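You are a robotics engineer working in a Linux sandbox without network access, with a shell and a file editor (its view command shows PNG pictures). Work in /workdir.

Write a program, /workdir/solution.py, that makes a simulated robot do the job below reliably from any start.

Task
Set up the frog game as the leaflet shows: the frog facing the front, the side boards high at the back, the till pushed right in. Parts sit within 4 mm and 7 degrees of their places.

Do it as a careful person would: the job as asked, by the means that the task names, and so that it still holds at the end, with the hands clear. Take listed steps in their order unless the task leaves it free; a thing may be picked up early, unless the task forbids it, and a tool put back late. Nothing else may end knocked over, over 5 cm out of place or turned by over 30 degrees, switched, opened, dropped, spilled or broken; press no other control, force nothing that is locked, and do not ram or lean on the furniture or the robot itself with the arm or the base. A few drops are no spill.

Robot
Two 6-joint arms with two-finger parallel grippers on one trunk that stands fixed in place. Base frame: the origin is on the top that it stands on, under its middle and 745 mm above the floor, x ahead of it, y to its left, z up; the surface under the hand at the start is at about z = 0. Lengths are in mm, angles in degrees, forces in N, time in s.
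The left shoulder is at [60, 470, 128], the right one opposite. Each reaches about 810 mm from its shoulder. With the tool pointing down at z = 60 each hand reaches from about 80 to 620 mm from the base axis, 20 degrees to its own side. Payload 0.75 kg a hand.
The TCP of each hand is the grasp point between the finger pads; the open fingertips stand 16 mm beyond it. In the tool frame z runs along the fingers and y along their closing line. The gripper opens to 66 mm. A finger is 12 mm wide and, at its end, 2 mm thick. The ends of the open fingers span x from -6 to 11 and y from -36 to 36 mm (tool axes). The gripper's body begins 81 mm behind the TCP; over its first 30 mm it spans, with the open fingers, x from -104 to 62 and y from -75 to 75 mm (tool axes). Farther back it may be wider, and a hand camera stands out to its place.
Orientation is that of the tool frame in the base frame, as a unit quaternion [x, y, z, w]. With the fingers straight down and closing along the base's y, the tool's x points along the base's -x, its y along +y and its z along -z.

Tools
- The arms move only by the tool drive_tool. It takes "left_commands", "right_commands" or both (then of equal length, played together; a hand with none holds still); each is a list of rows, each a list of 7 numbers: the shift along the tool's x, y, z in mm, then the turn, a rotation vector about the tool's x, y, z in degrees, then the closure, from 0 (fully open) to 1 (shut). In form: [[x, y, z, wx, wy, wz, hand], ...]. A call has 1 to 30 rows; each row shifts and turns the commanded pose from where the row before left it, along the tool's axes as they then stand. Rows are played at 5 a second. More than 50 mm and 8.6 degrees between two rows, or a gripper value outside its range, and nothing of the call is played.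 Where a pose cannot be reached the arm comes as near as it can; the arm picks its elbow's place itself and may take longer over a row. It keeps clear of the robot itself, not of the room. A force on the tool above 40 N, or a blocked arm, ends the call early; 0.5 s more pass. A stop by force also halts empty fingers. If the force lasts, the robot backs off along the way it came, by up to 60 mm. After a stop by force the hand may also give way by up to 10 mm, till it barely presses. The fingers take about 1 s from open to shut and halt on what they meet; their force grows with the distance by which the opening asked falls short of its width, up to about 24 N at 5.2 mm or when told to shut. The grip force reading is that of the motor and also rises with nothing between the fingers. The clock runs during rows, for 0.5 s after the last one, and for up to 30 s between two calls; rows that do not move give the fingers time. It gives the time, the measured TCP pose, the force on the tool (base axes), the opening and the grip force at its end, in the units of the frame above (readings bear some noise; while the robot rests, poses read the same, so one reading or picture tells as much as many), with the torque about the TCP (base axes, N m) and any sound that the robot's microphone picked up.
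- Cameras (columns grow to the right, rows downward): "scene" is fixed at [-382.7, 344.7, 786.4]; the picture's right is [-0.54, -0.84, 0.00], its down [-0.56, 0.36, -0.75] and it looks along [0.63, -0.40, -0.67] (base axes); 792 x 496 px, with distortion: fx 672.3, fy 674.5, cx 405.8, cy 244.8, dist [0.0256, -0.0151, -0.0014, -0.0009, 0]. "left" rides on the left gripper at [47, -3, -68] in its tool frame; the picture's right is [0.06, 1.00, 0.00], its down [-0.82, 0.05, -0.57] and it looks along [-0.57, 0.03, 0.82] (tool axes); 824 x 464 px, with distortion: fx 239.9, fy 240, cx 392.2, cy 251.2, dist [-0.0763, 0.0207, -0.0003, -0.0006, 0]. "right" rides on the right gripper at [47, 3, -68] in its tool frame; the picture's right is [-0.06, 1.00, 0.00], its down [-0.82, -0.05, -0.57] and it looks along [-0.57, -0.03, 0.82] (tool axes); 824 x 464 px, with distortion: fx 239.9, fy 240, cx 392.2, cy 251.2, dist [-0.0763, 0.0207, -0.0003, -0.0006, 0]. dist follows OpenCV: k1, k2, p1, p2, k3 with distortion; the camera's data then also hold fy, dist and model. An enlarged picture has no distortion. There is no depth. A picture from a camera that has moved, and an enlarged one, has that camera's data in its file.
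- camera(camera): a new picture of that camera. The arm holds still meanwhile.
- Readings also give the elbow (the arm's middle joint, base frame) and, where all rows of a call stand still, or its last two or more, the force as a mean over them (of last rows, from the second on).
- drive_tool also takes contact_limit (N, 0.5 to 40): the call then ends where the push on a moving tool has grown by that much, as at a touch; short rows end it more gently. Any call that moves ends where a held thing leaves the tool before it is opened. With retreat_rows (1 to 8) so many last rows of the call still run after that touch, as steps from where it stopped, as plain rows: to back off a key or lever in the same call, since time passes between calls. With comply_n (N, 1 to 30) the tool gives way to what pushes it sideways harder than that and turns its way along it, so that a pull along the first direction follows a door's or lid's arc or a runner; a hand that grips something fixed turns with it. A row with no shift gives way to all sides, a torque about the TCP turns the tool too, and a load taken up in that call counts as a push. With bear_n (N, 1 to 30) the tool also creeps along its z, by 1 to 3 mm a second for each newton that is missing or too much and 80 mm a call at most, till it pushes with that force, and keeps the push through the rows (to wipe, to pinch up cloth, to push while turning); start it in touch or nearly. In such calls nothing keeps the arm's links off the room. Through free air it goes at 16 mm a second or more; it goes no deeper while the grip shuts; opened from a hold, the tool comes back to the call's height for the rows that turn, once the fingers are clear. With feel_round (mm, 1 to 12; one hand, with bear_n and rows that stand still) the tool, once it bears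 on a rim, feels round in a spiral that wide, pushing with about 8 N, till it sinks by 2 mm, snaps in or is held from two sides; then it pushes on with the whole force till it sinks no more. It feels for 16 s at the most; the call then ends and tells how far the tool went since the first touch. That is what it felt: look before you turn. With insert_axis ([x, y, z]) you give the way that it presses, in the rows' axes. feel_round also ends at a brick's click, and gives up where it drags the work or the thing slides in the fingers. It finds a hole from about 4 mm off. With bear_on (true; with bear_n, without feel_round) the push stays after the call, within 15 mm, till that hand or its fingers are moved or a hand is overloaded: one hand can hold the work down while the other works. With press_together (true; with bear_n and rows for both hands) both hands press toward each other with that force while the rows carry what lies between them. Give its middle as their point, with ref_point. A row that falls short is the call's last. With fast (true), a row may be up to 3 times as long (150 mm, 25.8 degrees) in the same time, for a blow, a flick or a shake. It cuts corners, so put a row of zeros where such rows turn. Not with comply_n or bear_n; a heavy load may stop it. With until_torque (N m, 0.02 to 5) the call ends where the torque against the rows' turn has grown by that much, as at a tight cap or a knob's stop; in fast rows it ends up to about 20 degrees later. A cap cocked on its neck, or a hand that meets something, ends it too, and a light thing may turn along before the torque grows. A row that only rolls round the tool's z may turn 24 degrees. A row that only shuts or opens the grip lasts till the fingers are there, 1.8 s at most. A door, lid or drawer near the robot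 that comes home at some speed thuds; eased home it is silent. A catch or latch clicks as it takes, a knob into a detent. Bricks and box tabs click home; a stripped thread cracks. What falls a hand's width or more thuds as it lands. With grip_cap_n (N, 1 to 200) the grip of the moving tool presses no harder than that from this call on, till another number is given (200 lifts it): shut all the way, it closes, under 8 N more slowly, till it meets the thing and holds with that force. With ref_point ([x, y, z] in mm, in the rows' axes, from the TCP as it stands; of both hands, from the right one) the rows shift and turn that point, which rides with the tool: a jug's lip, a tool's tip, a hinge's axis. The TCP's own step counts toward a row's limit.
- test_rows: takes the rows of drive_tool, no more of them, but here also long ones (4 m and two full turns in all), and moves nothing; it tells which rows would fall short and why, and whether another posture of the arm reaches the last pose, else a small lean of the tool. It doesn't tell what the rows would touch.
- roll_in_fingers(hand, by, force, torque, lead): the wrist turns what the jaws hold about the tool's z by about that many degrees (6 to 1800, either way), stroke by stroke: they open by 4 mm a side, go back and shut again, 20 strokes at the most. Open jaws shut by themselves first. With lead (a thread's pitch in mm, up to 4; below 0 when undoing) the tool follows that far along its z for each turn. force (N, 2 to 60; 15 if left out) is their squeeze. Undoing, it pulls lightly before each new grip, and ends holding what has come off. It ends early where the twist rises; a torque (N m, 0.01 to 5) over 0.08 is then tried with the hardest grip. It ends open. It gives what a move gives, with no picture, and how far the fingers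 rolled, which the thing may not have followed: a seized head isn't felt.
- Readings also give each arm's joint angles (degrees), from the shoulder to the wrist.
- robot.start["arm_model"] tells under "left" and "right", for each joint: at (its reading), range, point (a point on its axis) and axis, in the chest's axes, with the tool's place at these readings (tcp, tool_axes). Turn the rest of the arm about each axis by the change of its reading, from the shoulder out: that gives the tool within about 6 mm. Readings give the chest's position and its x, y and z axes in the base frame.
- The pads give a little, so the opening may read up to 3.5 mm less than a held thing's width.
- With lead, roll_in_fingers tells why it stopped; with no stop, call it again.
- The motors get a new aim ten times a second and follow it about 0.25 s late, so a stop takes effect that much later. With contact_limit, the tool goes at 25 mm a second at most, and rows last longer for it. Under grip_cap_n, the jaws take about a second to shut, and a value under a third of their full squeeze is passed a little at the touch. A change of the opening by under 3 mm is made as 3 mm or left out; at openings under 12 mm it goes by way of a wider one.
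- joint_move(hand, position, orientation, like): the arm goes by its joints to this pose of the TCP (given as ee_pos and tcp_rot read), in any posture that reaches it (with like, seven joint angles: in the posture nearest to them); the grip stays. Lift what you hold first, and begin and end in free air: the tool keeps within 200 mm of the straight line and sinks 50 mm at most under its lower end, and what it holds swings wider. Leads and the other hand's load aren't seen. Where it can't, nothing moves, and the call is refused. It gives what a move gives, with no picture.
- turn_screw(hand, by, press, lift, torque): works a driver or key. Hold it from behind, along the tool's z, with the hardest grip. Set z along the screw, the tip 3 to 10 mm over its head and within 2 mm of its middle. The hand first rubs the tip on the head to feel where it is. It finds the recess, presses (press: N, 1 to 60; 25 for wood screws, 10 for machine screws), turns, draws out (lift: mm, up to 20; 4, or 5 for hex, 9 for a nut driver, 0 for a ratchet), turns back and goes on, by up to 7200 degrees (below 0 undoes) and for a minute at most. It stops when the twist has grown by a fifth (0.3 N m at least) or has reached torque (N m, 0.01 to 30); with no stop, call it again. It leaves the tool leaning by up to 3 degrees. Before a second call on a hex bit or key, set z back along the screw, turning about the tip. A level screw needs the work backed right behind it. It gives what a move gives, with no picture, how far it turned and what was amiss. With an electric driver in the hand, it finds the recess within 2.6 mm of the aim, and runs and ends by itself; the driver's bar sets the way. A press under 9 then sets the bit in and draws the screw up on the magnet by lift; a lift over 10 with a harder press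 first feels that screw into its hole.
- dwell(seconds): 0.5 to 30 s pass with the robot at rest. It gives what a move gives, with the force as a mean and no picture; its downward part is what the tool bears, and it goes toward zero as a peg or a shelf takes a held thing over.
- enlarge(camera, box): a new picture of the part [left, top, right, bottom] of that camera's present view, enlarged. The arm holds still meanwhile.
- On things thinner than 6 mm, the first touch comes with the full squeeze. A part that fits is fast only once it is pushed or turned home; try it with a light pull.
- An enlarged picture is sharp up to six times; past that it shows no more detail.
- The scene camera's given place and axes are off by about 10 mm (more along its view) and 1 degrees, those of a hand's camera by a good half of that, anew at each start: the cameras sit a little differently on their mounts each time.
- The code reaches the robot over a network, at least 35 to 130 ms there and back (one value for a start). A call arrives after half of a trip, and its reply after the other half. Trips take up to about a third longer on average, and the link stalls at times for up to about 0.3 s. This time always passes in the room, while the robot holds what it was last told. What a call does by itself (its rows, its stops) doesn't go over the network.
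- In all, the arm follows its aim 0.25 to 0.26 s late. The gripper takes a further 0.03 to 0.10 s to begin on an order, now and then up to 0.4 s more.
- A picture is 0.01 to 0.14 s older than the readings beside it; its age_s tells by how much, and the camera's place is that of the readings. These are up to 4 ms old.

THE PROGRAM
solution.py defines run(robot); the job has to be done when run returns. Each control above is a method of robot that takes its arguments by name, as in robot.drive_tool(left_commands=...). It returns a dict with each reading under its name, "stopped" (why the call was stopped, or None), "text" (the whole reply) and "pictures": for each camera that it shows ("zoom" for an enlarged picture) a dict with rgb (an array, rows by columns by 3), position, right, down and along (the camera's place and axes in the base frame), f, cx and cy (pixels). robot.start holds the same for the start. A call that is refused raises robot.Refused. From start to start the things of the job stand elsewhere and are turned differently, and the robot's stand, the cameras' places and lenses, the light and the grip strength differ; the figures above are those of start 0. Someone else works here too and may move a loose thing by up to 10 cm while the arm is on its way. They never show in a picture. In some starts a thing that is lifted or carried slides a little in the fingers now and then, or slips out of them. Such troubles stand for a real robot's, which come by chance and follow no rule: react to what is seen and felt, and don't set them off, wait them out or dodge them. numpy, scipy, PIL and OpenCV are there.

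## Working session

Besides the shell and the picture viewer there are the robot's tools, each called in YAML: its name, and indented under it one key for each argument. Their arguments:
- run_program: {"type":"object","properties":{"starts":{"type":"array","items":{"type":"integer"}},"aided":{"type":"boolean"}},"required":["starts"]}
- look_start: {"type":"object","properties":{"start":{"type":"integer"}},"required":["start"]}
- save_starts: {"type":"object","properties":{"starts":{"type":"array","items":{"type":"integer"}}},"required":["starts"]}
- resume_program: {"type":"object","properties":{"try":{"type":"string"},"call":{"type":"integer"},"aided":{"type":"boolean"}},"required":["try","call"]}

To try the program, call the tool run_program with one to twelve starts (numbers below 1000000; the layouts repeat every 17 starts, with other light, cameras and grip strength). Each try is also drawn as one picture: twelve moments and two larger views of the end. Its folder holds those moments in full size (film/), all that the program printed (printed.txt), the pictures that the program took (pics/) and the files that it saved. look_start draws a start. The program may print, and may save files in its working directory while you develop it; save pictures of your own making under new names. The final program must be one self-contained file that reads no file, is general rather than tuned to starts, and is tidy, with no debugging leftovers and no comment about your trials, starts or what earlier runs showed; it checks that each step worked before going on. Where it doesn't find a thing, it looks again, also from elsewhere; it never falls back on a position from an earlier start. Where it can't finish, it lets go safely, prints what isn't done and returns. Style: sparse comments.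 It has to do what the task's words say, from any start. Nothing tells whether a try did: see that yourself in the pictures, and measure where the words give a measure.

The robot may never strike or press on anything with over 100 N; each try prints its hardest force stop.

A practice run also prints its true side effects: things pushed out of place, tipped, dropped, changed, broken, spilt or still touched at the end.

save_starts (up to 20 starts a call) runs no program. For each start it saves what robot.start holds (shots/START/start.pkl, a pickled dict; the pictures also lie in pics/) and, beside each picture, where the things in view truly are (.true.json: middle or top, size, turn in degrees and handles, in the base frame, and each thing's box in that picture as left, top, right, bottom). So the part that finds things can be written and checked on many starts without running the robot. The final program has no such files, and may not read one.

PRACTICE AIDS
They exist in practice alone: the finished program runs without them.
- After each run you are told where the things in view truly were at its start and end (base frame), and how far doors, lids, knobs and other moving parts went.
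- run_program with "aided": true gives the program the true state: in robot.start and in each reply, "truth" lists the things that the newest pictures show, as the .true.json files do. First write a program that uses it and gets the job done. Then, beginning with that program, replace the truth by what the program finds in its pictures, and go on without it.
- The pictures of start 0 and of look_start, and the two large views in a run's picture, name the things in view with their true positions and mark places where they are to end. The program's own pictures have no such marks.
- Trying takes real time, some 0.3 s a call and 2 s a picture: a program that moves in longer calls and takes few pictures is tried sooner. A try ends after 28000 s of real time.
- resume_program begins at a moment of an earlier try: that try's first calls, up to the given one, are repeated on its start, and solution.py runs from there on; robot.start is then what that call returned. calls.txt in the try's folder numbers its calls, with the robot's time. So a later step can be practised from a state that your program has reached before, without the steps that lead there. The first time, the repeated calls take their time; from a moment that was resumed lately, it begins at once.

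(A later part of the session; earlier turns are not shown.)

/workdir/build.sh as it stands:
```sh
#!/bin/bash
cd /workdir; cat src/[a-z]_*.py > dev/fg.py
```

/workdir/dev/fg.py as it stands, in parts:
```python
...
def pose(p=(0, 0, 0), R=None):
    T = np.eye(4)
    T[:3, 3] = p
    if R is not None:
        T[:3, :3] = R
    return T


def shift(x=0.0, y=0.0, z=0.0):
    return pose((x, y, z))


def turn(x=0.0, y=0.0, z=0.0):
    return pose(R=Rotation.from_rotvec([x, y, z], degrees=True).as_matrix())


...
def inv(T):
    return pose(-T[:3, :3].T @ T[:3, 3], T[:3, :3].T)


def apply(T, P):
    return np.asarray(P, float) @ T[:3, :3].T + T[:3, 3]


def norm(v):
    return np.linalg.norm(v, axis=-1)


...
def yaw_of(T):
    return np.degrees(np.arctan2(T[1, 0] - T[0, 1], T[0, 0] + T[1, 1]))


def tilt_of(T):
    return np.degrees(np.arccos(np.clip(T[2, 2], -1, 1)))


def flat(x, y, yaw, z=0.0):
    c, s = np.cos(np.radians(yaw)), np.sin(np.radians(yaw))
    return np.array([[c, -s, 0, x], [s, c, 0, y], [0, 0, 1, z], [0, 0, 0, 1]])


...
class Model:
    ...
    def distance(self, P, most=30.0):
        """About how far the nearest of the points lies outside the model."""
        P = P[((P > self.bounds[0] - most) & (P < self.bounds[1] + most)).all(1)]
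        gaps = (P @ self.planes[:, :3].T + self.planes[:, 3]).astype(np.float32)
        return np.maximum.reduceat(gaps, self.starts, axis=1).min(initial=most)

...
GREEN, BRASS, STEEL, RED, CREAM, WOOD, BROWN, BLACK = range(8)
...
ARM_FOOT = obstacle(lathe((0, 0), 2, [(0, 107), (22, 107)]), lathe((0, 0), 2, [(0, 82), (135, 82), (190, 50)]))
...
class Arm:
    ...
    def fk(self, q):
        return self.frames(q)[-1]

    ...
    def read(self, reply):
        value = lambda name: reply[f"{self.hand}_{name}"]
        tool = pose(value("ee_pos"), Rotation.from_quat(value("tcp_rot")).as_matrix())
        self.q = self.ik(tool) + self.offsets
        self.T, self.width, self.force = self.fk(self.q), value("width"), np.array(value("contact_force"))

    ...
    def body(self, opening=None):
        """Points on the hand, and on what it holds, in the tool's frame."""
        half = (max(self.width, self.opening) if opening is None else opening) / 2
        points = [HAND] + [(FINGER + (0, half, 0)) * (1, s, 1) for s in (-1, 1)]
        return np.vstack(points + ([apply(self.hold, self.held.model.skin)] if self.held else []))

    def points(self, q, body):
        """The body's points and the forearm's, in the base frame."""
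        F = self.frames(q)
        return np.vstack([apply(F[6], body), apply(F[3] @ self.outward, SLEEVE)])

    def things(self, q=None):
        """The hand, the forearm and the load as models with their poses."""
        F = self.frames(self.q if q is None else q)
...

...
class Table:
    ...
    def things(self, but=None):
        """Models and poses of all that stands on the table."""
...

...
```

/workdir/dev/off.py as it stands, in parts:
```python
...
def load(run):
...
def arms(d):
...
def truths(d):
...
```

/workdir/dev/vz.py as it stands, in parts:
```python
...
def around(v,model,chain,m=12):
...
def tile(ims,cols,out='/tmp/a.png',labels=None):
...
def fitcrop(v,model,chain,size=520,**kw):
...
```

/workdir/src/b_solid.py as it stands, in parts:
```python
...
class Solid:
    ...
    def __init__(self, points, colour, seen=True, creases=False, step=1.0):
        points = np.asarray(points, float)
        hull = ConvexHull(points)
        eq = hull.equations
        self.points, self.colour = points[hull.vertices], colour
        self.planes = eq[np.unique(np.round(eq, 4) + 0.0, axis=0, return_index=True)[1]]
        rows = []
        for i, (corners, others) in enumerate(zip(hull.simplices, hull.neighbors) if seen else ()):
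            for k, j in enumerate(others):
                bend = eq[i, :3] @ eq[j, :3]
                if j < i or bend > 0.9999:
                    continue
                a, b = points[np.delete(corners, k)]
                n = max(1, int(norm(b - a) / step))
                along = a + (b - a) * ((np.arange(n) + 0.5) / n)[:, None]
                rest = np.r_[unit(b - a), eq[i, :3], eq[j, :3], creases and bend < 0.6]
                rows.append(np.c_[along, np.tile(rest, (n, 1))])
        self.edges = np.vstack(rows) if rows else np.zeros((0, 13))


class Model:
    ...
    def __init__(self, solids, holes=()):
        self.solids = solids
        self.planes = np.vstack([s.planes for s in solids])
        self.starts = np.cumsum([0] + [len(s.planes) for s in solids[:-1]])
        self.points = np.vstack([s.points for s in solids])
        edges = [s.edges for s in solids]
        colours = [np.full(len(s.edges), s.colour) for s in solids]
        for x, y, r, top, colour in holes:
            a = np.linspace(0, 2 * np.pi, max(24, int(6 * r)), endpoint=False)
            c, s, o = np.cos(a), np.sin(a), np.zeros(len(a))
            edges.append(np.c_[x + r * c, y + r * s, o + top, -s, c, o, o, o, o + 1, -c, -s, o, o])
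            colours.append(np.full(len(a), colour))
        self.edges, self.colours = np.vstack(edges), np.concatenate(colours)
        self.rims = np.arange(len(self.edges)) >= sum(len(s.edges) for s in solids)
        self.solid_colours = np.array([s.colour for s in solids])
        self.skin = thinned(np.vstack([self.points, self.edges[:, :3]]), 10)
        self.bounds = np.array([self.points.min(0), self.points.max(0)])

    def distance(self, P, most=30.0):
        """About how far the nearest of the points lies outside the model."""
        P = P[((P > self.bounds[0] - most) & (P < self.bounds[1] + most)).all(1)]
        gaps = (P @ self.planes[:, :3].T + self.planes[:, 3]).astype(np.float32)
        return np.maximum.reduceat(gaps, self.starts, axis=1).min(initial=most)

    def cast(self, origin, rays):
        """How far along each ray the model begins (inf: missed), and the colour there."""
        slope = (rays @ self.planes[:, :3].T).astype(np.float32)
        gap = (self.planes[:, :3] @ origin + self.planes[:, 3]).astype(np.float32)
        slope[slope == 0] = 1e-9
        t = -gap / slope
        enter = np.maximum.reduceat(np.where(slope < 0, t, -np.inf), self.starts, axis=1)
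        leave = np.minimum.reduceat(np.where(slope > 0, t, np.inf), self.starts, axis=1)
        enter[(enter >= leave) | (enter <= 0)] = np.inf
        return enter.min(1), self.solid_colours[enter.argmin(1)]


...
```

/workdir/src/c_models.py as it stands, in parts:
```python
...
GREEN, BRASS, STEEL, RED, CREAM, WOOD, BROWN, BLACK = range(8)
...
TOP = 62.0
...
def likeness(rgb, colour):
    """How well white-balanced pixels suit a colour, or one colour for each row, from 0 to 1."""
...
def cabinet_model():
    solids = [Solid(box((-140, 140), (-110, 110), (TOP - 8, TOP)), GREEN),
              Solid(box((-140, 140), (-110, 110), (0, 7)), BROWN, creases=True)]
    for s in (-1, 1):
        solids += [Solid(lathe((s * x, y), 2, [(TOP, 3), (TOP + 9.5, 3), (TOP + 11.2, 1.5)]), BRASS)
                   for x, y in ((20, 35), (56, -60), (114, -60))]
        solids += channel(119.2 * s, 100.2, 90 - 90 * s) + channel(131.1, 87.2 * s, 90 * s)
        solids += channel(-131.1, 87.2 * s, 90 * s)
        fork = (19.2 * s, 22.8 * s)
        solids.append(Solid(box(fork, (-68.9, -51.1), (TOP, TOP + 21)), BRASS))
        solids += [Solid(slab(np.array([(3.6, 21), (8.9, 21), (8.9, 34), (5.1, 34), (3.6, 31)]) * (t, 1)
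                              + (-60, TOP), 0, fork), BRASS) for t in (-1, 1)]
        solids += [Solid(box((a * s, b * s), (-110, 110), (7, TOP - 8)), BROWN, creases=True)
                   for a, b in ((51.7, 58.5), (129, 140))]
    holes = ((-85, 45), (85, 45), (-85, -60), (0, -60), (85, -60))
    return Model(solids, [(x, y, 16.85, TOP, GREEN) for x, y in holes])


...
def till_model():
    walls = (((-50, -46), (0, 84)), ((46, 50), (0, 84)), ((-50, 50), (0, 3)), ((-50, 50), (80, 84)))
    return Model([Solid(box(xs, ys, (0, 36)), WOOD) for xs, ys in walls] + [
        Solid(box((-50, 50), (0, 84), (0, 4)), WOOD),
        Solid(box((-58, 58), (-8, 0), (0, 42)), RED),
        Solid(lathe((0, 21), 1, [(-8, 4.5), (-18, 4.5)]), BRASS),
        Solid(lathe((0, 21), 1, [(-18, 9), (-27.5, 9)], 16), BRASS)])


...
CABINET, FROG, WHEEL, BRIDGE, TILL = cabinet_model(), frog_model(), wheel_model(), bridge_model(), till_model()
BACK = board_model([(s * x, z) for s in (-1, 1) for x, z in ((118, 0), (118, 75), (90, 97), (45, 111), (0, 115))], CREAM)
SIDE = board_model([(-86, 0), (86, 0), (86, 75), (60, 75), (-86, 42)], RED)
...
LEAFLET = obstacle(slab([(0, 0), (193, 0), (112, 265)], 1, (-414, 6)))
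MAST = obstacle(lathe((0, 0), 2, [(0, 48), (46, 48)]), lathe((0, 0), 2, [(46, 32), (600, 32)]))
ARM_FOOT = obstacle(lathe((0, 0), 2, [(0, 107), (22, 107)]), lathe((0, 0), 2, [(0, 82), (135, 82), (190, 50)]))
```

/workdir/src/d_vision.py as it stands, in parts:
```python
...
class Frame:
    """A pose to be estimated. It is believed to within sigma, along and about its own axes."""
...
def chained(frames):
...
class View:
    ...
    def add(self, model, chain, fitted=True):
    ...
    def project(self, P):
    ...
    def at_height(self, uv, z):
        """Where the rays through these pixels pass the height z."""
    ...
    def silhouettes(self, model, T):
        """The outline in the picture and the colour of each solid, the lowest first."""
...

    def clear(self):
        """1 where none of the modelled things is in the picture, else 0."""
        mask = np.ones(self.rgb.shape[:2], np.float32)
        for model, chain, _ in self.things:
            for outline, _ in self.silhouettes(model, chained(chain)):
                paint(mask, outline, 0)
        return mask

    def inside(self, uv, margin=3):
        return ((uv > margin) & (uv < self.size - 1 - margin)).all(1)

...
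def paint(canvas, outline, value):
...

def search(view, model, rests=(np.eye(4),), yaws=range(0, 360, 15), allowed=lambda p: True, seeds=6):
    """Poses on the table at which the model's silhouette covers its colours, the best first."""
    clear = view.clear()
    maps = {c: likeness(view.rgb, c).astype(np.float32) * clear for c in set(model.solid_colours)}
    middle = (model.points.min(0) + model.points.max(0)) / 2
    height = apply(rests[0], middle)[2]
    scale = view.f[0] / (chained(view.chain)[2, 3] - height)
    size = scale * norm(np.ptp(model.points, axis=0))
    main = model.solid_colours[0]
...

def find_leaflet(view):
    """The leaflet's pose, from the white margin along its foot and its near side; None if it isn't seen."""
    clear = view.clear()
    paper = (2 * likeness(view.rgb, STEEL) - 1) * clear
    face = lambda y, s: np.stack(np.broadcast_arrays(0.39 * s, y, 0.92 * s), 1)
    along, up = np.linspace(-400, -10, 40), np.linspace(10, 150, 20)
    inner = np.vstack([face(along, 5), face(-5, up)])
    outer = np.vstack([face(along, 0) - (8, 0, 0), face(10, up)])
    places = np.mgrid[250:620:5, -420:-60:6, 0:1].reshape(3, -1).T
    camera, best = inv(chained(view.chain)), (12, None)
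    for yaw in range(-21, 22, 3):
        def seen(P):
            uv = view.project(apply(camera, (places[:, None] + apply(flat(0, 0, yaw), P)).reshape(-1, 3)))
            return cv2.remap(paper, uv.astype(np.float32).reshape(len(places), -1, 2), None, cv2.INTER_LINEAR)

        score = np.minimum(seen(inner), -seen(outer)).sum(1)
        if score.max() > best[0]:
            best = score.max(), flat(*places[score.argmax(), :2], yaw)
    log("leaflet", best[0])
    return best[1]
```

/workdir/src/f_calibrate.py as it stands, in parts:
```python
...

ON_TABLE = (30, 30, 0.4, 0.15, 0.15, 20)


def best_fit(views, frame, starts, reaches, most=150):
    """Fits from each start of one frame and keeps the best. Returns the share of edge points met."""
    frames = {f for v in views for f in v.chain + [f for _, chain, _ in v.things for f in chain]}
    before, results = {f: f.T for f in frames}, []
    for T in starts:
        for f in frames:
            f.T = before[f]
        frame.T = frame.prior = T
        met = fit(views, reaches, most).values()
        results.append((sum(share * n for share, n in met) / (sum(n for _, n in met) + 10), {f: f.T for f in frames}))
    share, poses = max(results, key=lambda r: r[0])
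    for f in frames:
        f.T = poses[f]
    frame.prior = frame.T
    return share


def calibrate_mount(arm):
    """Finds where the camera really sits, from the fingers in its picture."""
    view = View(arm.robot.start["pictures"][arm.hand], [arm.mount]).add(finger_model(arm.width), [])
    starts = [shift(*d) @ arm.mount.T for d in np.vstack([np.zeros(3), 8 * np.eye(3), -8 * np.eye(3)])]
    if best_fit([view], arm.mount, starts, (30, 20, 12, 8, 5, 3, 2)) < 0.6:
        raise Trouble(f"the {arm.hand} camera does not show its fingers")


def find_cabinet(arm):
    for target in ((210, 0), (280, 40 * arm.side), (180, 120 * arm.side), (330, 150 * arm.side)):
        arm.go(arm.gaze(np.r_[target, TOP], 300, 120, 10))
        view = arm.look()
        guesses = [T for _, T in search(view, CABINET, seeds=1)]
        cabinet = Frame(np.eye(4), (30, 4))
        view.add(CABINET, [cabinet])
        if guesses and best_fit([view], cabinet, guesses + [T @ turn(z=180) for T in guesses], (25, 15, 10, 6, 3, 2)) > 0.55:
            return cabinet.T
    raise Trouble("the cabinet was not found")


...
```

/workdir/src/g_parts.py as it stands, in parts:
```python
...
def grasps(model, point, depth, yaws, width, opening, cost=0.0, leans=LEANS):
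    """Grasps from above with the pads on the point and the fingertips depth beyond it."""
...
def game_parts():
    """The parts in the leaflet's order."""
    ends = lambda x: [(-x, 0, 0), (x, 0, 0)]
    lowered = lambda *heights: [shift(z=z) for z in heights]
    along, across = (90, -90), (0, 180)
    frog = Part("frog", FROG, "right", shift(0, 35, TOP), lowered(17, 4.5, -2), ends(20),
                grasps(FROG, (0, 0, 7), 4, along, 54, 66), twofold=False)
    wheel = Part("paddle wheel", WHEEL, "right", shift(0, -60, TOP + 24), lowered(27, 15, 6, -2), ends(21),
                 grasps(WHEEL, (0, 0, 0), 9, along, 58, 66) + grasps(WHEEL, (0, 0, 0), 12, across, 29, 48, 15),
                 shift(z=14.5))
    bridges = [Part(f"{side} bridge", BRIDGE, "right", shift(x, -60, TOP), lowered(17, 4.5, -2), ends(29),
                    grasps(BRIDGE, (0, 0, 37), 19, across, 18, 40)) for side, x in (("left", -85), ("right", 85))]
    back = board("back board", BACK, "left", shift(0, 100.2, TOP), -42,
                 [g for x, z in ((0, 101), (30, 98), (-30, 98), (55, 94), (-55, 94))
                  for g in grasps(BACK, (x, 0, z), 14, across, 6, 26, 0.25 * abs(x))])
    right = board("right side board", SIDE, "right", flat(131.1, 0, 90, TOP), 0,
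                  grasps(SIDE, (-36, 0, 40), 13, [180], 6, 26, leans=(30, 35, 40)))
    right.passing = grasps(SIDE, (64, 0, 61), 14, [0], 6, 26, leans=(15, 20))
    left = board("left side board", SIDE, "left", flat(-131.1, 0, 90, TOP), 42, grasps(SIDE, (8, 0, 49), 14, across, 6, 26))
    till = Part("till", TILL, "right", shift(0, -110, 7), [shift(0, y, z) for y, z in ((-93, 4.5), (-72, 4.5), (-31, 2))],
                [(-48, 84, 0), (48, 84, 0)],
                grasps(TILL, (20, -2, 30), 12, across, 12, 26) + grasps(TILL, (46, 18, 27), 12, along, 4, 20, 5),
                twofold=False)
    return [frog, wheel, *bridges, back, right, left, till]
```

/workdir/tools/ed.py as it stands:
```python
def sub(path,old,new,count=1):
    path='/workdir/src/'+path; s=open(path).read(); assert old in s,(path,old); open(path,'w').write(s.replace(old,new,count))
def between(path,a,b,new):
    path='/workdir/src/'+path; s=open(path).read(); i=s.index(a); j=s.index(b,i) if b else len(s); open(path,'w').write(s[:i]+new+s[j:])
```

View /tmp/a.png

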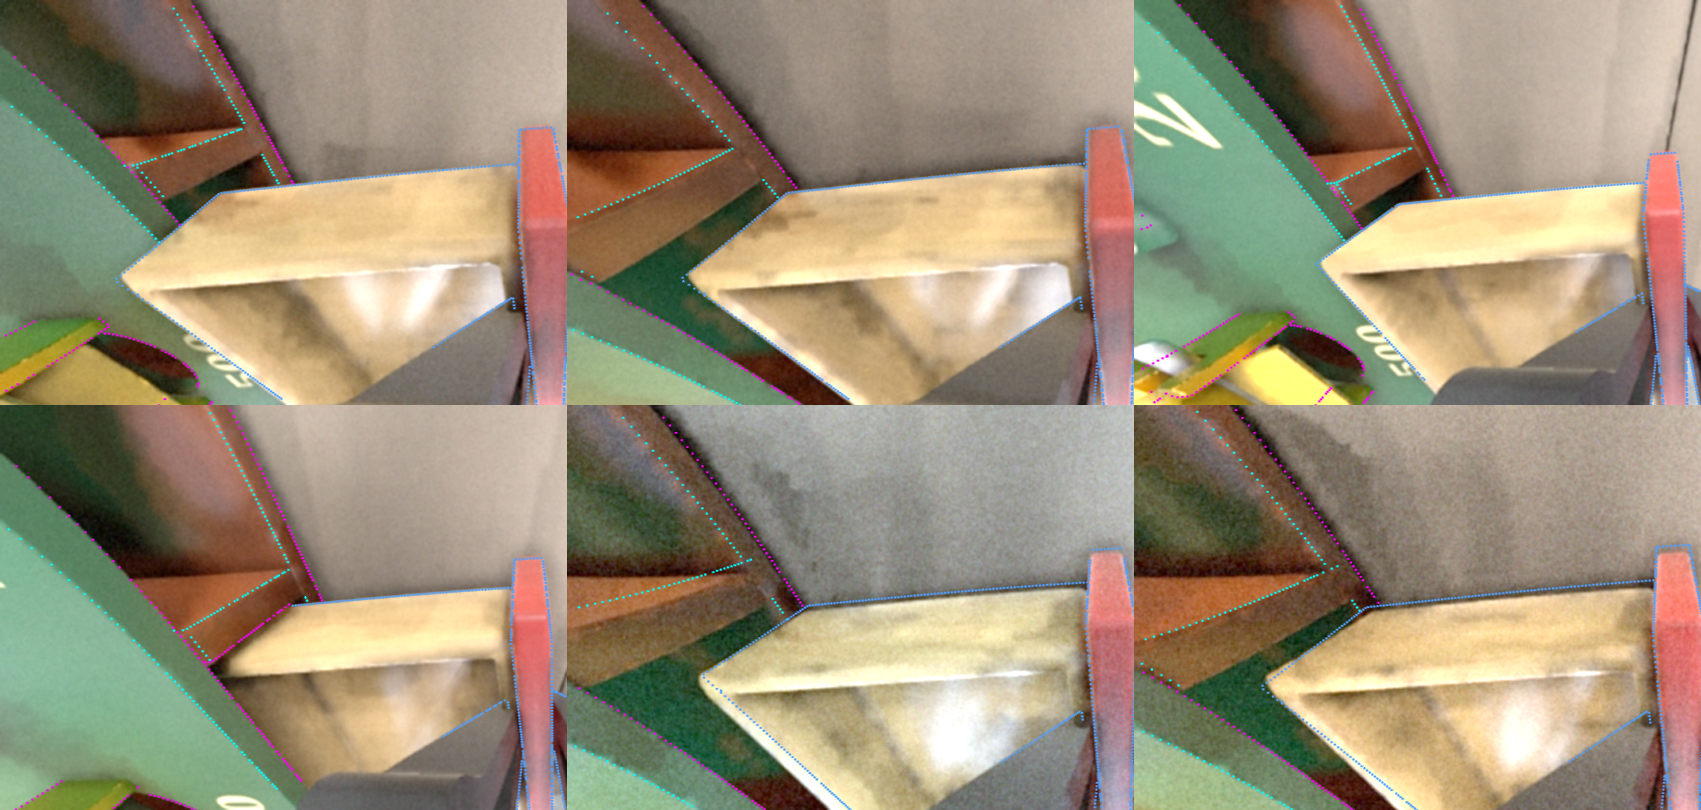

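```bash
cd /workdir; cat > /tmp/e.py <<'E'
from ed import *
sub('c_models.py','(-110, 110), (0, 7))','(-110, 110), (0, 9))')
sub('c_models.py','(7, TOP - 8)','(9, TOP - 8)')
sub('c_models.py','(51.7, 58.5)','(52, 60)')
sub('g_parts.py','shift(0, -110, 7)','shift(0, -110, 9)')
sub('g_parts.py','[(-48, 84, 0), (48, 84, 0)]','[(-50, 84, 0), (50, 84, 0)]')
sub('g_parts.py','grasps(TILL, (20, -2, 30), 12, across, 12, 26) + grasps(TILL, (46, 18, 27), 12, along, 4, 20, 5)','grasps(TILL, (20, -4, 30), 12, across, 8, 28) + grasps(TILL, (48, 18, 27), 12, along, 4, 24, 5)')
E
PYTHONPATH=tools python /tmp/e.py; ./build.sh; cd runs; awk '/===== paddle/{c++} c==1' 022_start414/log.txt | cut -c1-420 | head -14;  awk '/===== left bridge/{c++} c==1 || c==2' 022_start414/log.txt | cut -c1-200 | grep -v "\[ .* t "| head -40; grep -B1 -A1 -n "out of reach" 022_start414/calls.txt | cut -c1-300 | head
```

```text
===== paddle wheel
  route left 25 [array([230., 340., 240.])]
plan paddle wheel 9.9 [-7.85  7.85 89.75] 58
  route right 25 [array([266.,  17., 144.]), array([ 170., -339.,   87.])]
refit paddle wheel 0.81 [-0.31 -1.57 -0.16 -0.03 -0.    0.17]
   [ 118 refit ] t 242.5
STOP 120 right the right arm was stopped: out of reach | t: 244.6 right hand out of reach, approached as far as the arm can: row 6 (row 6: the arm would meet the robot's body; short by 4.0 mm and 0.0 degrees) right joints allow a turn about the tool's z of: [120.0, -220.0]
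TROUBLE the right arm was stopped: out of reach
  route right 25 [array([ 230., -340.,  240.])]
  route left 25 [array([230., 340., 240.])]
  route right 25 [array([242., -71., 286.])]
   [ 131 after ] t 265.6
  route right 25 [array([ 230., -340.,  240.])]
  route left 25 [array([242.,  71., 286.])]
===== left bridge
plan left bridge 7.42 [  0. -20.   0.] 18
  route right 25 [array([ 307., -343.,  102.])]
refit left bridge 0.66 [ 1.4  -0.32  0.07 -0.02 -0.    0.24]
  approach [ 0.7  -0.07  0.66]
refit left bridge 0.71 [ 0.63 -0.02  0.15 -0.02  0.    0.18]
grasp off [-1.01 -0.42  0.46  0.23  0.01  0.03] width 15.1
  watch left -71.67 -80 -50
  route left 25 [array([302., 159., 196.])]
  route right 25 [array([214., -44., 203.]), array([161.,  96., 146.])]
sight [(0.88, 212), (0.65, 195), (0.96, 24)] cab [-0.38  2.09 -0.41  0.1 ] slip [ 1.24  0.22 -2.66  0.17 -0.21  0.36]
  approach [ 0.17 -0.72  0.2   0.28 -0.71  0.22]
sight [(0.87, 193), (0.48, 211), (0.89, 19)] cab [-0.1  -0.29 -0.08 -0.1 ] slip [-0.23  0.02  0.2   0.19  0.83 -0.03]
lined up [-1.11 -0.3   0.24 -1.12 -0.34 -0.59]
sight [(0.81, 168), (0.48, 147), (0.79, 33)] cab [-0.03  0.   -0.18  0.05] slip [  1.35   0.04  -1.55  -0.04 -13.69  -0.16]
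step [ 4.37  0.57 -6.89  2.81  0.8   6.49] [0.9 4.8 1.2]
  approach [-0.51 -0.83 -0.08 -0.7  -0.86  0.03]
  approach [0.97 0.4  2.47 1.22 0.44 2.2 ]
  approach [ 0.78 -0.39 -0.54  0.62 -0.41 -0.4 ]
sight [(0.84, 195), (0.5, 223), (0.86, 22)] cab [-0.45  0.03 -0.1  -0.02] slip [ 0.65 -0.05  0.23  0.06 -5.13 -0.38]
lined up [ 0.57 -1.07 -3.53  0.33 -0.52  1.78]
TROUBLE the right arm does not reach
  route left 25 [array([230., 340., 240.])]
===== left bridge
TROUBLE the right arm does not reach
  route left 25 [array([230., 340., 240.])]
```

```bash
cd /workdir/dev
cat > t.py <<'E'
from off import *
d=load('/workdir/runs/022_start414'); A=arms(d); a=A['right']; a.offsets=d['offsets']['right']
for m in d['moves']:
    if m[1] in (120,121):
        for q in (m[2],m[3]):
            T=a.fk(q-a.offsets); P=apply(T,a.body(66)); r=norm(P[:,:2]-a.shoulder[:2]); k=np.argsort(r)[:3]
            print(m[1],T[:3,3],T[:3,2],T[:3,0],q,'r',r[k],P[k],a.body(66)[k],ARM_FOOT.distance(P-np.r_[a.shoulder[:2],0],60))
print(a.shoulder, d['start']['arm_model']['right']['point'])
E
python t.py; cat sim.py | head -70
```

```text
120 [ 165.57 -348.69   67.79] [-0.18 -0.02 -0.98] [-0.95  0.25  0.17] [ 40.54 -23.66 146.03   9.08  63.58  50.98] r [95.67 97.41 98.24] [[ 135.3  -410.98  120.26]
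 [ 137.35 -410.79  131.32]
 [ 140.88 -414.23  155.91]] [[ 22.   -71.   -45.  ]
 [ 22.   -71.   -56.25]
 [ 22.   -75.   -81.  ]] 15.514961
120 [ 165.57 -348.79   67.69] [-0.18 -0.02 -0.98] [-0.95  0.25  0.17] [ 40.52 -23.52 145.97   9.07  63.68  50.84] r [95.82 97.59 98.51] [[ 135.55 -411.06  120.33]
 [ 137.63 -410.85  131.38]
 [ 141.22 -414.25  155.96]] [[ 22.   -71.   -45.  ]
 [ 22.   -71.   -56.25]
 [ 22.   -75.   -81.  ]] 15.690867
[  60.  -470.   128.2] [[60.0, -470.0, -48.0], [60.0, -470.0, 0.0], [60.0, -470.0, 0.0], [145.2, -315.2, 249.7], [236.6, -149.1, 313.5], [282.3, -66.1, 345.4], [281.5, -67.3, 240.6]]
"""kinematic dry run: no vision, perfect arms; tests planning"""
from off import *
import time
class Fake:
    Refused=RuntimeError
    def __init__(s,start): s.start=start
def dry(d,verbose=False):
    r=Fake(dict(d['start'],pictures={h:loadpic(f"{d['run']}/pics/000_{h}.png") for h in ('left','right')}))
    g=Game(r); fg.log=(lambda *a: print(*[np.round(x,1) if isinstance(x,(float,np.floating)) else x for x in a])) if verbose else (lambda *a: None)
    for a in (g.left,g.right):
        def play(path,a=a):
            if len(path): a.aim=a.q=path[-1]
            a.T=a.fk(a.q); a.width=a.opening if a.opening or a.grasp is None else a.grasp.width
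        a.play=play; a.play([a.solve(a.berth)]); a.offsets=d['offsets'][a.hand] if 'offsets' in d else a.offsets
    def sight(arms,part=None,**k):
        if part and arms[0].held: part.T=arms[0].T@arms[0].hold
        elif part: part.T=g.cabinet@part.seat
    g.sight=sight; g.refit=lambda arm,part: None
    return g
def setup(g,T):
    """T: list of (name,model,pose)"""
    by=lambda m:[t[2] for t in T if t[1] is m]
    g.cabinet=by(CABINET)[0]; P=g.parts
    P[0].T=by(FROG)[0]; P[1].T=by(WHEEL)[0]; P[2].T,P[3].T=by(BRIDGE); g.till.T=by(TILL)[0]
    g.rack=by(BACK)[0]@inv(P[4].rest)
    for p in g.boards: p.T=g.rack@p.rest
    g.leaflet=flat(420,-230,0)
if __name__=='__main__':
    for run in sys.argv[1:] or RUNS:
        d=load(run); g=dry(d,len(sys.argv)>1); setup(g,truths(d)); t=time.time(); out=[]
        PL=[]; lg=fg.log; fg.log=lambda *a:(lg(*a),PL.append(round(a[2 if a[0]=="plan" else 1])) if a[0] in ("plan","meeting") else 0)
        for p in g.parts:
            fg.log('=====',p.name)
            try: g.fit_in(p)
            except Trouble as e:
                import traceback; out.append(f'{p.name}: {e} @'+'>'.join(f'{f.name}:{f.lineno}' for f in traceback.extract_tb(e.__traceback__)[2:]))
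                for a in (g.left,g.right): a.held=None; a.play([a.solve(a.berth)])
                p.T=g.cabinet@p.seat; p.seated=True
        print(run[-12:],round(time.time()-t),PL,out,flush=True)
```

```bash
cd /workdir; cp -r src /tmp/src_ctx5; mkdir -p dev/bak; cp -r src dev/bak/src_ctx5; cat > /tmp/e.py <<'E'
from ed import *
sub('c_models.py','[(0, 82), (135, 82), (190, 50)]','[(0, 88), (155, 88), (200, 50)]')
sub('c_models.py','((-50, 50), (0, 3)), ','')
sub('b_solid.py','''        self.points, self.colour = points[hull.vertices], colour
''','''        self.points, self.colour, self.volume = points[hull.vertices], colour, hull.volume
''')
sub('b_solid.py','''        self.bounds = np.array([self.points.min(0), self.points.max(0)])
''','''        self.bounds = np.array([self.points.min(0), self.points.max(0)])
        self.middle = self.bounds.mean(0)

    def grounded(self, T, z=0.0):
        """The pose T, raised or lowered till the model's lowest point is at the height z."""
        return shift(z=z - apply(T, self.points)[:, 2].min()) @ T

    def tumbles(self):
        """The ways in which the model can lie on a flat top."""
        centre = np.average([s.points.mean(0) for s in self.solids], 0, [s.volume for s in self.solids])
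        planes, kept = ConvexHull(self.points).equations, []
        normals, heights = planes[:, :3], -planes @ np.r_[centre, 1]
        for k in np.argsort(heights):
            if (heights[k] * normals @ normals[k] < heights + 0.1).all() and all(n @ normals[k] < 0.93 for n in kept):
                kept.append(normals[k])
        return [self.grounded(pose(R=Rotation.align_vectors([[0, 0, -1]], [n])[0].as_matrix())) for n in kept]
''')
between('d_vision.py','    def clear(self):','    def inside','''    def clear(self):
        """1 where a thing on the table or on the cabinet's top would show, 0 where known things are."""
        mask = np.ones(self.rgb.shape[:2], np.float32)
        for model, chain, _ in sorted(self.things, key=lambda t: t[0] is not CABINET):
            for outline, colour in self.silhouettes(model, chained(chain)):
                paint(mask, outline, int(colour == GREEN))
        return cv2.erode(mask, np.ones((3, 3)))

''')
between('d_vision.py','def search(','def find_leaflet','''class Finder:
    """Looks in one picture for the poses at which a model's silhouette covers its colours."""

    def __init__(self, view, model):
        self.view, self.model, self.main = view, model, model.solid_colours[0]
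        clear = view.clear()
        maps = {c: likeness(view.rgb, c).astype(np.float32) * clear for c in set(model.solid_colours)}
        size = view.f[0] / (chained(view.chain)[2, 3] - 30) * norm(np.ptp(model.bounds, axis=0))
        heat = cv2.GaussianBlur(maps[self.main], (0, 0), size / 8) - 1.2 * cv2.blur(maps[self.main], (int(1.3 * size),) * 2)
        peaks = np.argwhere((heat == cv2.dilate(heat, np.ones((int(size / 3) + 1,) * 2))) & (heat > 0.03))
        self.peaks = [p[::-1] for p in sorted(peaks, key=lambda p: -heat[tuple(p)])]
        self.shrink = min(1.0, 60 / size)
        shrunk = lambda m: cv2.resize(m, None, fx=self.shrink, fy=self.shrink, interpolation=cv2.INTER_AREA)
        self.maps, self.clear = {c: shrunk(m) for c, m in maps.items()}, shrunk(clear)
        self.play = int(size * self.shrink / 4) + 2

    def slide(self, T, play):
        """The best cover (1 at most) within so many pixels of the pose T, and the pose that has it."""
        view, middle = self.view, apply(T, self.model.middle)
        pieces = [((outline + 0.5) * self.shrink - 0.5, c) for outline, c in view.silhouettes(self.model, T)]
        corners = np.vstack([outline for outline, _ in pieces] or [[(0, 0), (999, 999)]])
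        corner, span = np.floor(corners.min(0)) - 4, np.ceil(np.ptp(corners, axis=0)).astype(int) + 9
        if span.max() > 400:
            return 0, T
        labels = np.full(span[::-1], 255, np.uint8)
        for outline, c in pieces:
            paint(labels, outline - corner, int(c))
        ring = (cv2.erode(labels, np.ones((7, 7))) < 255) & (labels == 255)
        crop = lambda m: cv2.warpAffine(m, np.c_[np.eye(2), play - corner], tuple(span + 2 * play))
        overlap = lambda m, mask: cv2.matchTemplate(crop(m), mask.astype(np.float32), cv2.TM_CCORR)
        score = sum(2 * overlap(m, labels == c) - overlap(m, ring) for c, m in self.maps.items())
        score -= overlap(self.clear, labels < 255)
        best = np.array(np.unravel_index(score.argmax(), score.shape))[::-1] - play
        centre = view.project(apply(inv(chained(view.chain)), [middle]))
        a, b = view.at_height(np.r_[centre, centre + best / self.shrink], middle[2])
        return score.max() / (labels < 255).sum(), shift(*(b - a)) @ T

    def guesses(self, rests, yaws, allowed=lambda T: True, seeds=6):
        """Covers and poses round the most likely spots, the best first."""
        found = []
        for peak in self.peaks:
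            poses = []
            for rest in rests:
                x, y, z = apply(rest, self.model.middle)
                place = self.view.at_height(peak, z)[0]
                poses += filter(allowed, [flat(*place[:2], yaw) @ shift(-x, -y) @ rest for yaw in yaws])
            tries = sorted([self.slide(T, self.play) for T in poses], key=lambda t: -t[0])
            found += [self.slide(T, self.play) for _, T in tries[:8 + len(tries) // 20]]
            seeds -= bool(poses)
            if not seeds:
                break
        return sorted(found, key=lambda t: -t[0])


''')
sub('f_calibrate.py','''        guesses = [T for _, T in search(view, CABINET, seeds=1)]
''','''        guesses = [T for _, T in Finder(view, CABINET).guesses([np.eye(4)], range(0, 360, 15), seeds=1)[:6]]
''')
sub('f_calibrate.py','''        results.append((sum(share * n for share, n in met) / (sum(n for _, n in met) + 10), {f: f.T for f in frames}))
    share, poses = max(results, key=lambda r: r[0])
''','''        share = sum(share * n for share, n in met) / (sum(n for _, n in met) + 10)
        results.append((share + (0 if results else loyalty), share, {f: f.T for f in frames}))
    _, share, poses = max(results, key=lambda r: r[0])
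''')
sub('f_calibrate.py','''def best_fit(views, frame, starts, reaches, most=150):
    """Fits from each start of one frame and keeps the best. Returns the share of edge points met."""''','''def best_fit(views, frame, starts, reaches, most=150, loyalty=0.0):
    """Fits from each start of one frame and keeps the best, or the first. Returns the share of edge points met."""''')
sub('f_calibrate.py','''ON_TABLE = (30, 30, 0.4, 0.15, 0.15, 20)
''','''ON_TABLE, ANYHOW = (30, 30, 0.4, 0.15, 0.15, 20), (30, 30, 15, 20, 20, 20)
''')
sub('f_calibrate.py','''def calibrate_mount(arm):''','''def measure(views, model, T, sigma, reaches=(12, 8, 4, 3, 2), most=200):
    """Fits one model from the pose T. Returns the share of its edge points met, and its pose."""
    frame = Frame(shift(*apply(T, model.middle)), sigma)
    chain = [frame, Frame(inv(frame.T) @ T)]
    met = best_fit([view.add(model, chain) for view in views], frame, [frame.T], reaches, most)
    for view in views:
        view.things.pop()
    return met, chained(chain)


def spot(views, model, rests, yaws, allowed, sigma):
    """The pose at which the pictures show the model, or None."""
    finders, tried, found = [Finder(view, model) for view in views], [], []
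    for cover, T in sorted([g for f in finders for g in f.guesses(rests, yaws, allowed)], key=lambda g: -g[0]):
        apart = lambda other: norm(apply(T, model.points) - apply(other, model.points)).mean()
        if cover > 0.08 and len(tried) < 10 * len(views) and all(apart(other) > 6 for other in tried):
            tried.append(T)
            met, T = measure(views, model, T, sigma, (20, 12, 8, 4, 3, 2) if sigma is ANYHOW else (12, 8, 4, 3, 2))
            found.append((np.mean([f.slide(T, 1)[0] for f in finders]) + 2 * met, T))
    found.sort(key=lambda f: -f[0])
    log("  spot", [(round(float(s), 2), T[:3, 3].round(), round(yaw_of(T)), round(tilt_of(T))) for s, T in found[:4]])
    return found[0][1] if found and found[0][0] > 1.55 else None


def calibrate_mount(arm):''')
E
PYTHONPATH=tools python /tmp/e.py; ./build.sh; cd dev; cat > surv.py <<'E'
"""offline check of spot() on survey views"""
from off import *
import time,re
R=[]; fg.log=lambda *a:R.append(a)
runs=sorted(glob.glob('/workdir/runs/02[02]_*'))
MOD={'frog':(FROG,np.eye(4),360),'wheel':(WHEEL,shift(z=14.5),180),'bridge':(BRIDGE,np.eye(4),180),'till':(TILL,np.eye(4),360)}
for run in runs[int(sys.argv[1])::2]:
    d=load(run); L=open(run+'/log.txt').read().split('=====')[0]
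    for n in map(int,re.findall(r'\[ (\d+) survey',L)[:2]):
        sh=[x for x in d['shots'] if x['n']==n][0]; v=view(d,sh)
        tr={}
        for x in d['shots']:
            if x['n']<=n+12:
                for t in x['truth']: tr[(t['name'],tuple(t['centre']))]=t
        tr=list(tr.values()); c=[t for t in tr if 'cabinet' in t['name']][0]
        _,C=measure([v],CABINET,flat(*c['centre'][:2],c['yaw']),ON_TABLE,(20,12,8,4,2))
        v.add(CABINET,[Frame(C)],False).add(MAST,[],False)
        lf=find_leaflet(v)
        if lf is not None: v.add(LEAFLET,[Frame(lf)],False)
        TT=truths(dict(truth=tr,C=C)); out=[]; t0=time.time()
        for name in ('frog','wheel','bridge','bridge','till'):
            m,rest,sym=MOD[name]
            T=spot([v],m,[rest],range(0,sym,15),lambda T:-50<T[0,3]<600 and abs(T[1,3])<600 and CABINET.distance(apply(inv(C)@T,m.middle)[None]*(1,1,0))>5,ON_TABLE)
            f=R[-1][1]
            if T is None: out.append(f"{name}:--{f[0][0] if f else ''}"); continue
            v.add(m,[Frame(T)],False)
            t=min([x[2] for x in TT if x[1] is m],key=lambda U:norm(U[:2,3]-T[:2,3]))
            e=norm(t[:2,3]-T[:2,3]); a=abs((yaw_of(T)-yaw_of(t)+sym/2)%sym-sym/2)
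            alt=[s for s,p,y,_ in f if abs((y-f[0][2]+sym/2)%sym-sym/2)>20 and norm(p-f[0][1])<100]
            out.append(f"{name}:{f[0][0]}/{alt[0] if alt else ''}"+(f" BAD({e:.0f},{a:.0f})" if e>10 or a>8 else ''))
        print(run[-3:],n,round(time.time()-t0),*out,flush=True)
E
(python surv.py 0 > /tmp/s0 2>&1 & python surv.py 1 > /tmp/s1 2>&1; wait); cat /tmp/s0 /tmp/s1
```

```text
234 48 5 frog:2.33/2.11 wheel:2.19/ bridge:2.19/ bridge:2.05/ till:1.83/1.15 BAD(65,90)
270 48 4 frog:2.28/1.71 wheel:2.37/ bridge:1.89/1.39 bridge:1.63/ till:--
270 50 5 frog:--1.49 wheel:2.44/ bridge:2.18/1.82 bridge:1.84/0.88 till:2.18/1.54
306 62 5 frog:2.56/2.13 wheel:2.17/ bridge:2.5/ bridge:1.99/ till:1.79/1.15
342 62 4 frog:2.51/1.98 wheel:2.1/0.98 bridge:2.28/ bridge:2.23/ till:1.7/1.39
342 65 5 frog:1.87/1.84 wheel:2.05/0.89 bridge:2.59/ bridge:2.41/ till:1.76/0.68
378 62 4 frog:2.46/1.91 wheel:2.16/ bridge:2.28/ bridge:2.21/ till:1.82/1.42
378 65 5 frog:1.91/1.8 BAD(0,179) wheel:2.32/ bridge:2.57/ bridge:2.27/ till:--
414 62 3 frog:2.61/2.2 wheel:-- bridge:2.39/ bridge:--1.48 till:1.79/
414 65 4 frog:2.18/1.81 wheel:1.97/1.15 bridge:2.54/2.43 bridge:2.43/ till:--
252 48 5 frog:2.51/1.96 wheel:2.42/ bridge:2.26/ bridge:2.13/ till:1.92/0.89
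252 50 4 frog:2.06/1.57 wheel:2.56/ bridge:2.51/ bridge:-- till:1.76/
288 48 4 frog:2.34/1.84 wheel:2.24/ bridge:2.47/ bridge:1.82/ till:--1.29
288 50 4 frog:-- wheel:2.47/ bridge:2.53/ bridge:1.83/0.87 till:--
324 62 4 frog:2.58/2.18 wheel:2.49/ bridge:1.96/ bridge:1.7/ till:--
324 65 5 frog:1.82/1.71 wheel:2.16/ bridge:2.3/ bridge:1.99/ till:--
360 62 5 frog:2.55/2.26 wheel:2.37/1.19 bridge:2.31/1.3 bridge:--1.34 till:1.65/1.35
360 65 3 frog:2.24/1.8 wheel:1.9/0.89 bridge:2.4/2.4 bridge:2.4/ till:--
396 62 4 frog:2.4/2.03 wheel:2.39/ bridge:2.35/ bridge:--1.47 till:1.73/1.56
432 62 4 frog:2.37/1.9 wheel:2.17/ bridge:2.45/ bridge:1.96/ till:--1.47
432 65 3 frog:2.11/1.9 wheel:2.32/ bridge:2.42/ bridge:2.34/ till:--
```

```bash
cd /workdir/dev; cat > t.py <<'E'
from off import *
ims=[]
fg.log=print
for run,n in (('020_start234',48),('022_start324',62),('022_start432',62),('022_start360',62)):
    d=load('/workdir/runs/'+run); sh=[x for x in d['shots'] if x['n']==n][0]; v=view(d,sh)
    tr=[t for x in d['shots'] if x['n']<=n+3 for t in x['truth']]
    t=[t for t in tr if 'till' in t['name']][0]
    met,T=measure([v],TILL,flat(*t['centre'][:2],t['yaw'])@shift(0,-28),ON_TABLE,(20,12,8,4,2))
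    F=Finder(v,TILL); print(run,met,F.slide(T,1)[0],F.peaks[:4],v.project(apply(inv(chained(v.chain))@T,[TILL.middle])),F.play,F.shrink)
    print([(round(float(s),2),U[:2,3].round(),round(yaw_of(U))) for s,U in F.guesses([np.eye(4)],range(0,360,15))[:5]],T[:2,3],yaw_of(T))
    v.add(TILL,[Frame(T)]); b=around(v,TILL,[Frame(T)]); ims.append(fitcrop(v,TILL,[Frame(T)],400))
    v.rgb=np.dstack([likeness(v.rgb,RED),likeness(v.rgb,WOOD),likeness(v.rgb,BRASS)])*255; ims.append(fitcrop(v,TILL,[Frame(T)],400))
tile(ims,4)
E
python t.py
```

```text
020_start234 0.6470588235294118 0.21033459509204247 [array([220, 217]), array([440, 390]), array([281,  28]), array([416, 154])] [[219.35 232.57]] 17 0.4001486368541105
[(0.37, array([  93., -331.]), -15), (0.34, array([ 105., -330.]), 0), (0.34, array([  93., -335.]), -30), (0.33, array([ 117., -335.]), 15), (0.31, array([ 126., -340.]), 30)] [  67.46 -283.48] -114.42313785288124
022_start324 0.7619047619047619 0.010216631523607092 [array([320, 193]), array([274, 207]), array([444, 394]), array([291,   0])] [[295.63 215.52]] 17 0.4010123594551666
[(0.05, array([ 202., -330.]), 0), (0.04, array([ 201., -328.]), 0), (0.02, array([ 212., -332.]), 15), (0.02, array([ 212., -330.]), 15), (0.0, array([ 454., -555.]), 165)] [ 168.43 -303.75] -81.63492598482388
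022_start432 0.6021505376344085 0.2402733646222015 [array([256, 215]), array([441, 402]), array([443,  57]), array([650, 147])] [[244.14 225.74]] 17 0.40155976739768
[(0.32, array([ 147., -335.]), 15), (0.3, array([ 160., -335.]), 30), (0.27, array([ 174., -329.]), 45), (0.27, array([ 133., -341.]), 0), (0.25, array([  96., -278.]), -105)] [  96.09 -279.  ] -105.12702532410285
022_start360 0.6585365853658537 0.28053016871051056 [array([177, 217]), array([323, 402]), array([407, 388]), array([157,  87])] [[171.99 224.22]] 17 0.4074731235485144
[(0.44, array([  48., -315.]), 0), (0.42, array([  62., -316.]), 15), (0.41, array([  38., -313.]), -15), (0.36, array([  73., -318.]), 30), (0.33, array([  65., -218.]), 165)] [  15.27 -252.41] -119.13087412679062
```

View /tmp/a.png

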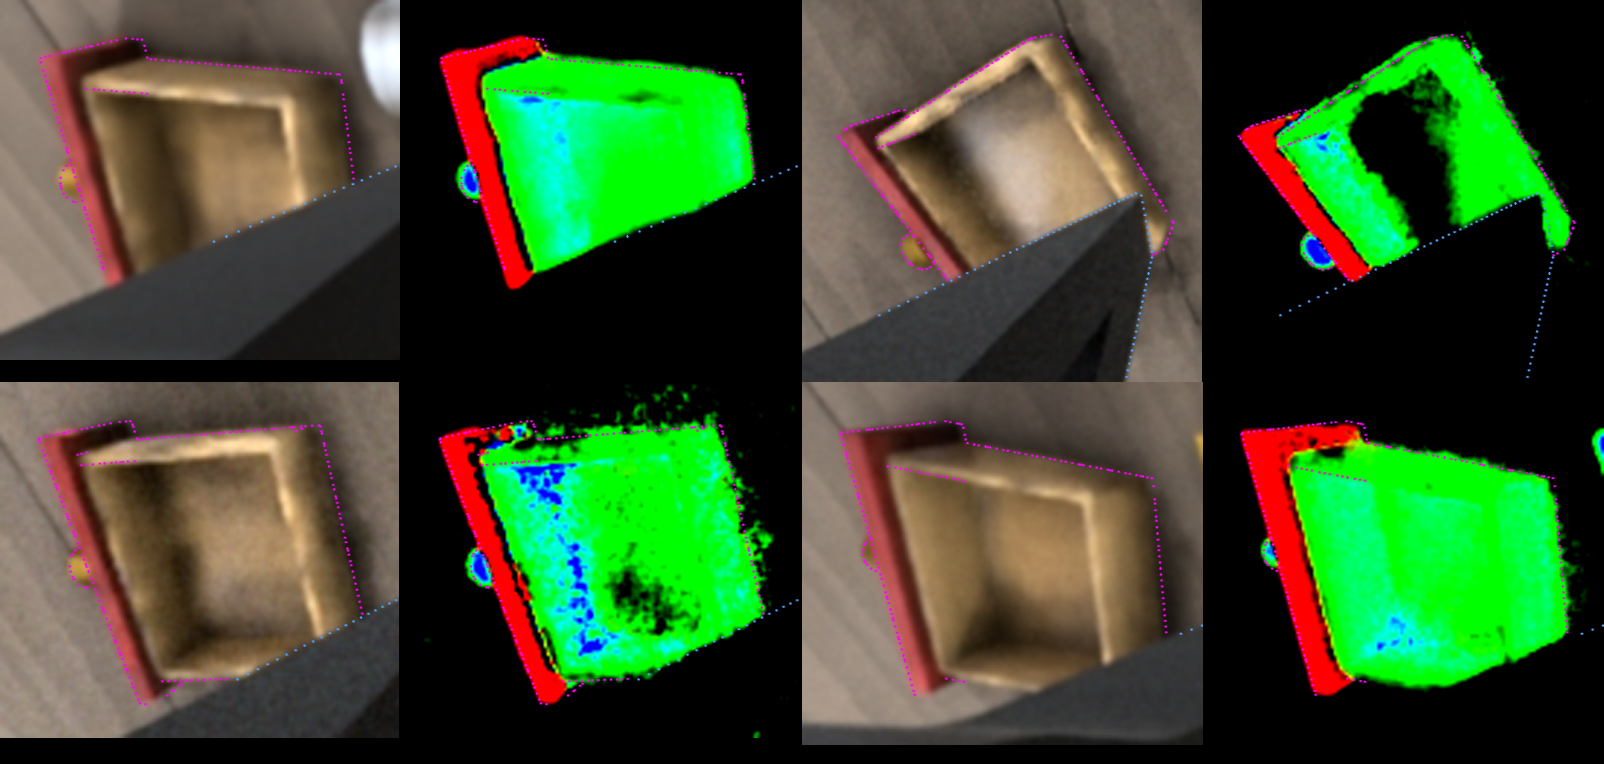

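```bash
cd /workdir; cat > /tmp/e.py <<'E'
from ed import *
sub('c_models.py','((46, 50), (0, 84)), ','((46, 50), (0, 84)), ((-50, 50), (0, 1)), ')
between('d_vision.py','        labels = np.full(span','        best = np.array','''        masks = {c: np.zeros(span[::-1], np.float32) for c in self.maps}
        for outline, c in pieces:
            paint(masks[c], outline - corner, 1)
        whole = np.max(list(masks.values()), 0)
        ring = cv2.dilate(whole, np.ones((7, 7))) - whole
        crop = lambda m: cv2.warpAffine(m, np.c_[np.eye(2), play - corner], tuple(span + 2 * play))
        overlap = lambda m, mask: cv2.matchTemplate(crop(m), mask, cv2.TM_CCORR)
        score = sum(overlap(m, 2 * masks[c] - ring) for c, m in self.maps.items()) - overlap(self.clear, whole)
''')
sub('d_vision.py','score.max() / (labels < 255).sum()','score.max() / whole.sum()')
sub('f_calibrate.py','''    return found[0][1] if found and found[0][0] > 1.55 else None
''','''    if found and found[0][0] > 1.55:
        best, T = found[0]
        rivals = [score for score, other in found if norm(apply(T, model.middle) - apply(other, model.middle)) < 20
                  and model.mismatch(inv(T) @ other) > 3]
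        return T if best > max(rivals, default=0) + 0.15 else None
''')
sub('b_solid.py','''    def cast(self, origin''','''    def mismatch(self, T):
        """How far the model, moved by T, sticks out of its own shape."""
        gaps = apply(T, self.skin) @ self.planes[:, :3].T + self.planes[:, 3]
        return np.maximum.reduceat(gaps, self.starts, axis=1).min(1).max()

    def cast(self, origin''')
sub('f_calibrate.py','model.mismatch(inv(T) @ other) > 3','model.mismatch(inv(T) @ other) > 7')
E
PYTHONPATH=tools python /tmp/e.py; ./build.sh; cd dev; python - <<'E'
from vz import *
for m in (FROG,WHEEL,BRIDGE,TILL,SIDE,BACK):
    print([m.mismatch(shift(*m.middle)@turn(z=a)@shift(*-m.middle)).round(1) for a in (90,180)],[(round(tilt_of(T)),round(apply(T,m.middle)[2])) for T in m.tumbles()])
E
(python surv.py 0 > /tmp/s0 2>&1 & python surv.py 1 > /tmp/s1 2>&1; wait); cat /tmp/s0 /tmp/s1
```

```text
[np.float64(18.0), np.float64(18.7)] [(0, 28), (107, 21), (107, 21), (134, 19), (134, 19), (146, 19), (125, 21), (125, 21), (98, 27), (83, 29)]
[np.float64(18.5), np.float64(0.0)] [(90, 14), (90, 14), (180, 14), (0, 14), (45, 19), (135, 19), (45, 19), (135, 19), (65, 25), (115, 25), (115, 25), (115, 25), (115, 25), (65, 25), (65, 25), (65, 25), (90, 29), (90, 29)]
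[np.float64(27.9), np.float64(0.0)] [(90, 9), (90, 9), (0, 19), (135, 20), (135, 20), (171, 19)]
[np.float64(21.8), np.float64(23.5)] [(0, 21), (176, 19), (90, 55), (90, 55), (90, 56), (90, 55), (90, 55), (90, 56)]
[np.float64(83.0), np.float64(32.2)] [(90, 3), (90, 3), (167, 23), (0, 38), (90, 86), (90, 86)]
[np.float64(115.0), np.float64(0.0)] [(90, 3), (90, 3), (175, 57), (0, 58)]
234 48 4 frog:2.44/2.24 wheel:2.2/ bridge:2.18/ bridge:2.06/ till:1.9/
270 48 4 frog:2.42/1.82 wheel:2.42/ bridge:1.89/1.37 bridge:1.69/ till:--
270 50 4 frog:--1.49 wheel:2.45/ bridge:2.16/1.84 bridge:1.84/0.87 till:2.46/
306 62 3 frog:2.69/2.29 wheel:2.18/ bridge:2.5/ bridge:2.03/ till:2.18/
342 62 3 frog:2.62/2.13 wheel:1.95/0.96 bridge:2.28/ bridge:2.22/ till:2.07/
342 65 4 frog:2.02/1.6 wheel:2.05/0.92 bridge:2.59/ bridge:2.41/ till:1.75/1.29
378 62 3 frog:2.56/2.06 wheel:2.1/ bridge:2.29/ bridge:2.21/ till:1.95/
378 65 4 frog:--1.93 wheel:2.32/ bridge:2.57/ bridge:2.31/ till:--
414 62 3 frog:2.74/2.37 wheel:-- bridge:2.37/ bridge:--1.44 till:2.18/
414 65 4 frog:2.32/2.02 wheel:1.97/1.13 bridge:2.54/2.43 bridge:2.42/ till:--
252 48 5 frog:2.63/2.12 wheel:2.42/ bridge:2.18/ bridge:2.13/ till:2.27/1.15
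252 50 3 frog:2.27/1.73 wheel:2.56/ bridge:2.51/ bridge:-- till:1.76/
288 48 4 frog:2.51/1.87 wheel:2.25/ bridge:2.47/ bridge:1.85/ till:--1.48
288 50 2 frog:-- wheel:2.49/ bridge:2.53/ bridge:1.8/0.83 till:--
324 62 3 frog:2.69/2.33 wheel:2.48/ bridge:1.97/ bridge:1.7/ till:1.81/
324 65 4 frog:--2.0 wheel:2.18/ bridge:2.32/ bridge:1.94/ till:--
360 62 4 frog:2.64/2.41 wheel:2.37/1.19 bridge:2.28/1.3 bridge:--1.32 till:2.12/
360 65 3 frog:2.37/1.99 wheel:1.9/0.85 bridge:2.4/2.38 bridge:2.4/ till:--
396 62 4 frog:2.58/2.13 wheel:2.4/ bridge:2.45/ bridge:--1.45 till:1.94/
432 62 4 frog:--2.15 wheel:2.15/ bridge:2.45/ bridge:1.89/ till:1.82/1.16
432 65 3 frog:2.27/2.02 wheel:2.34/ bridge:2.42/ bridge:2.33/ till:--
```

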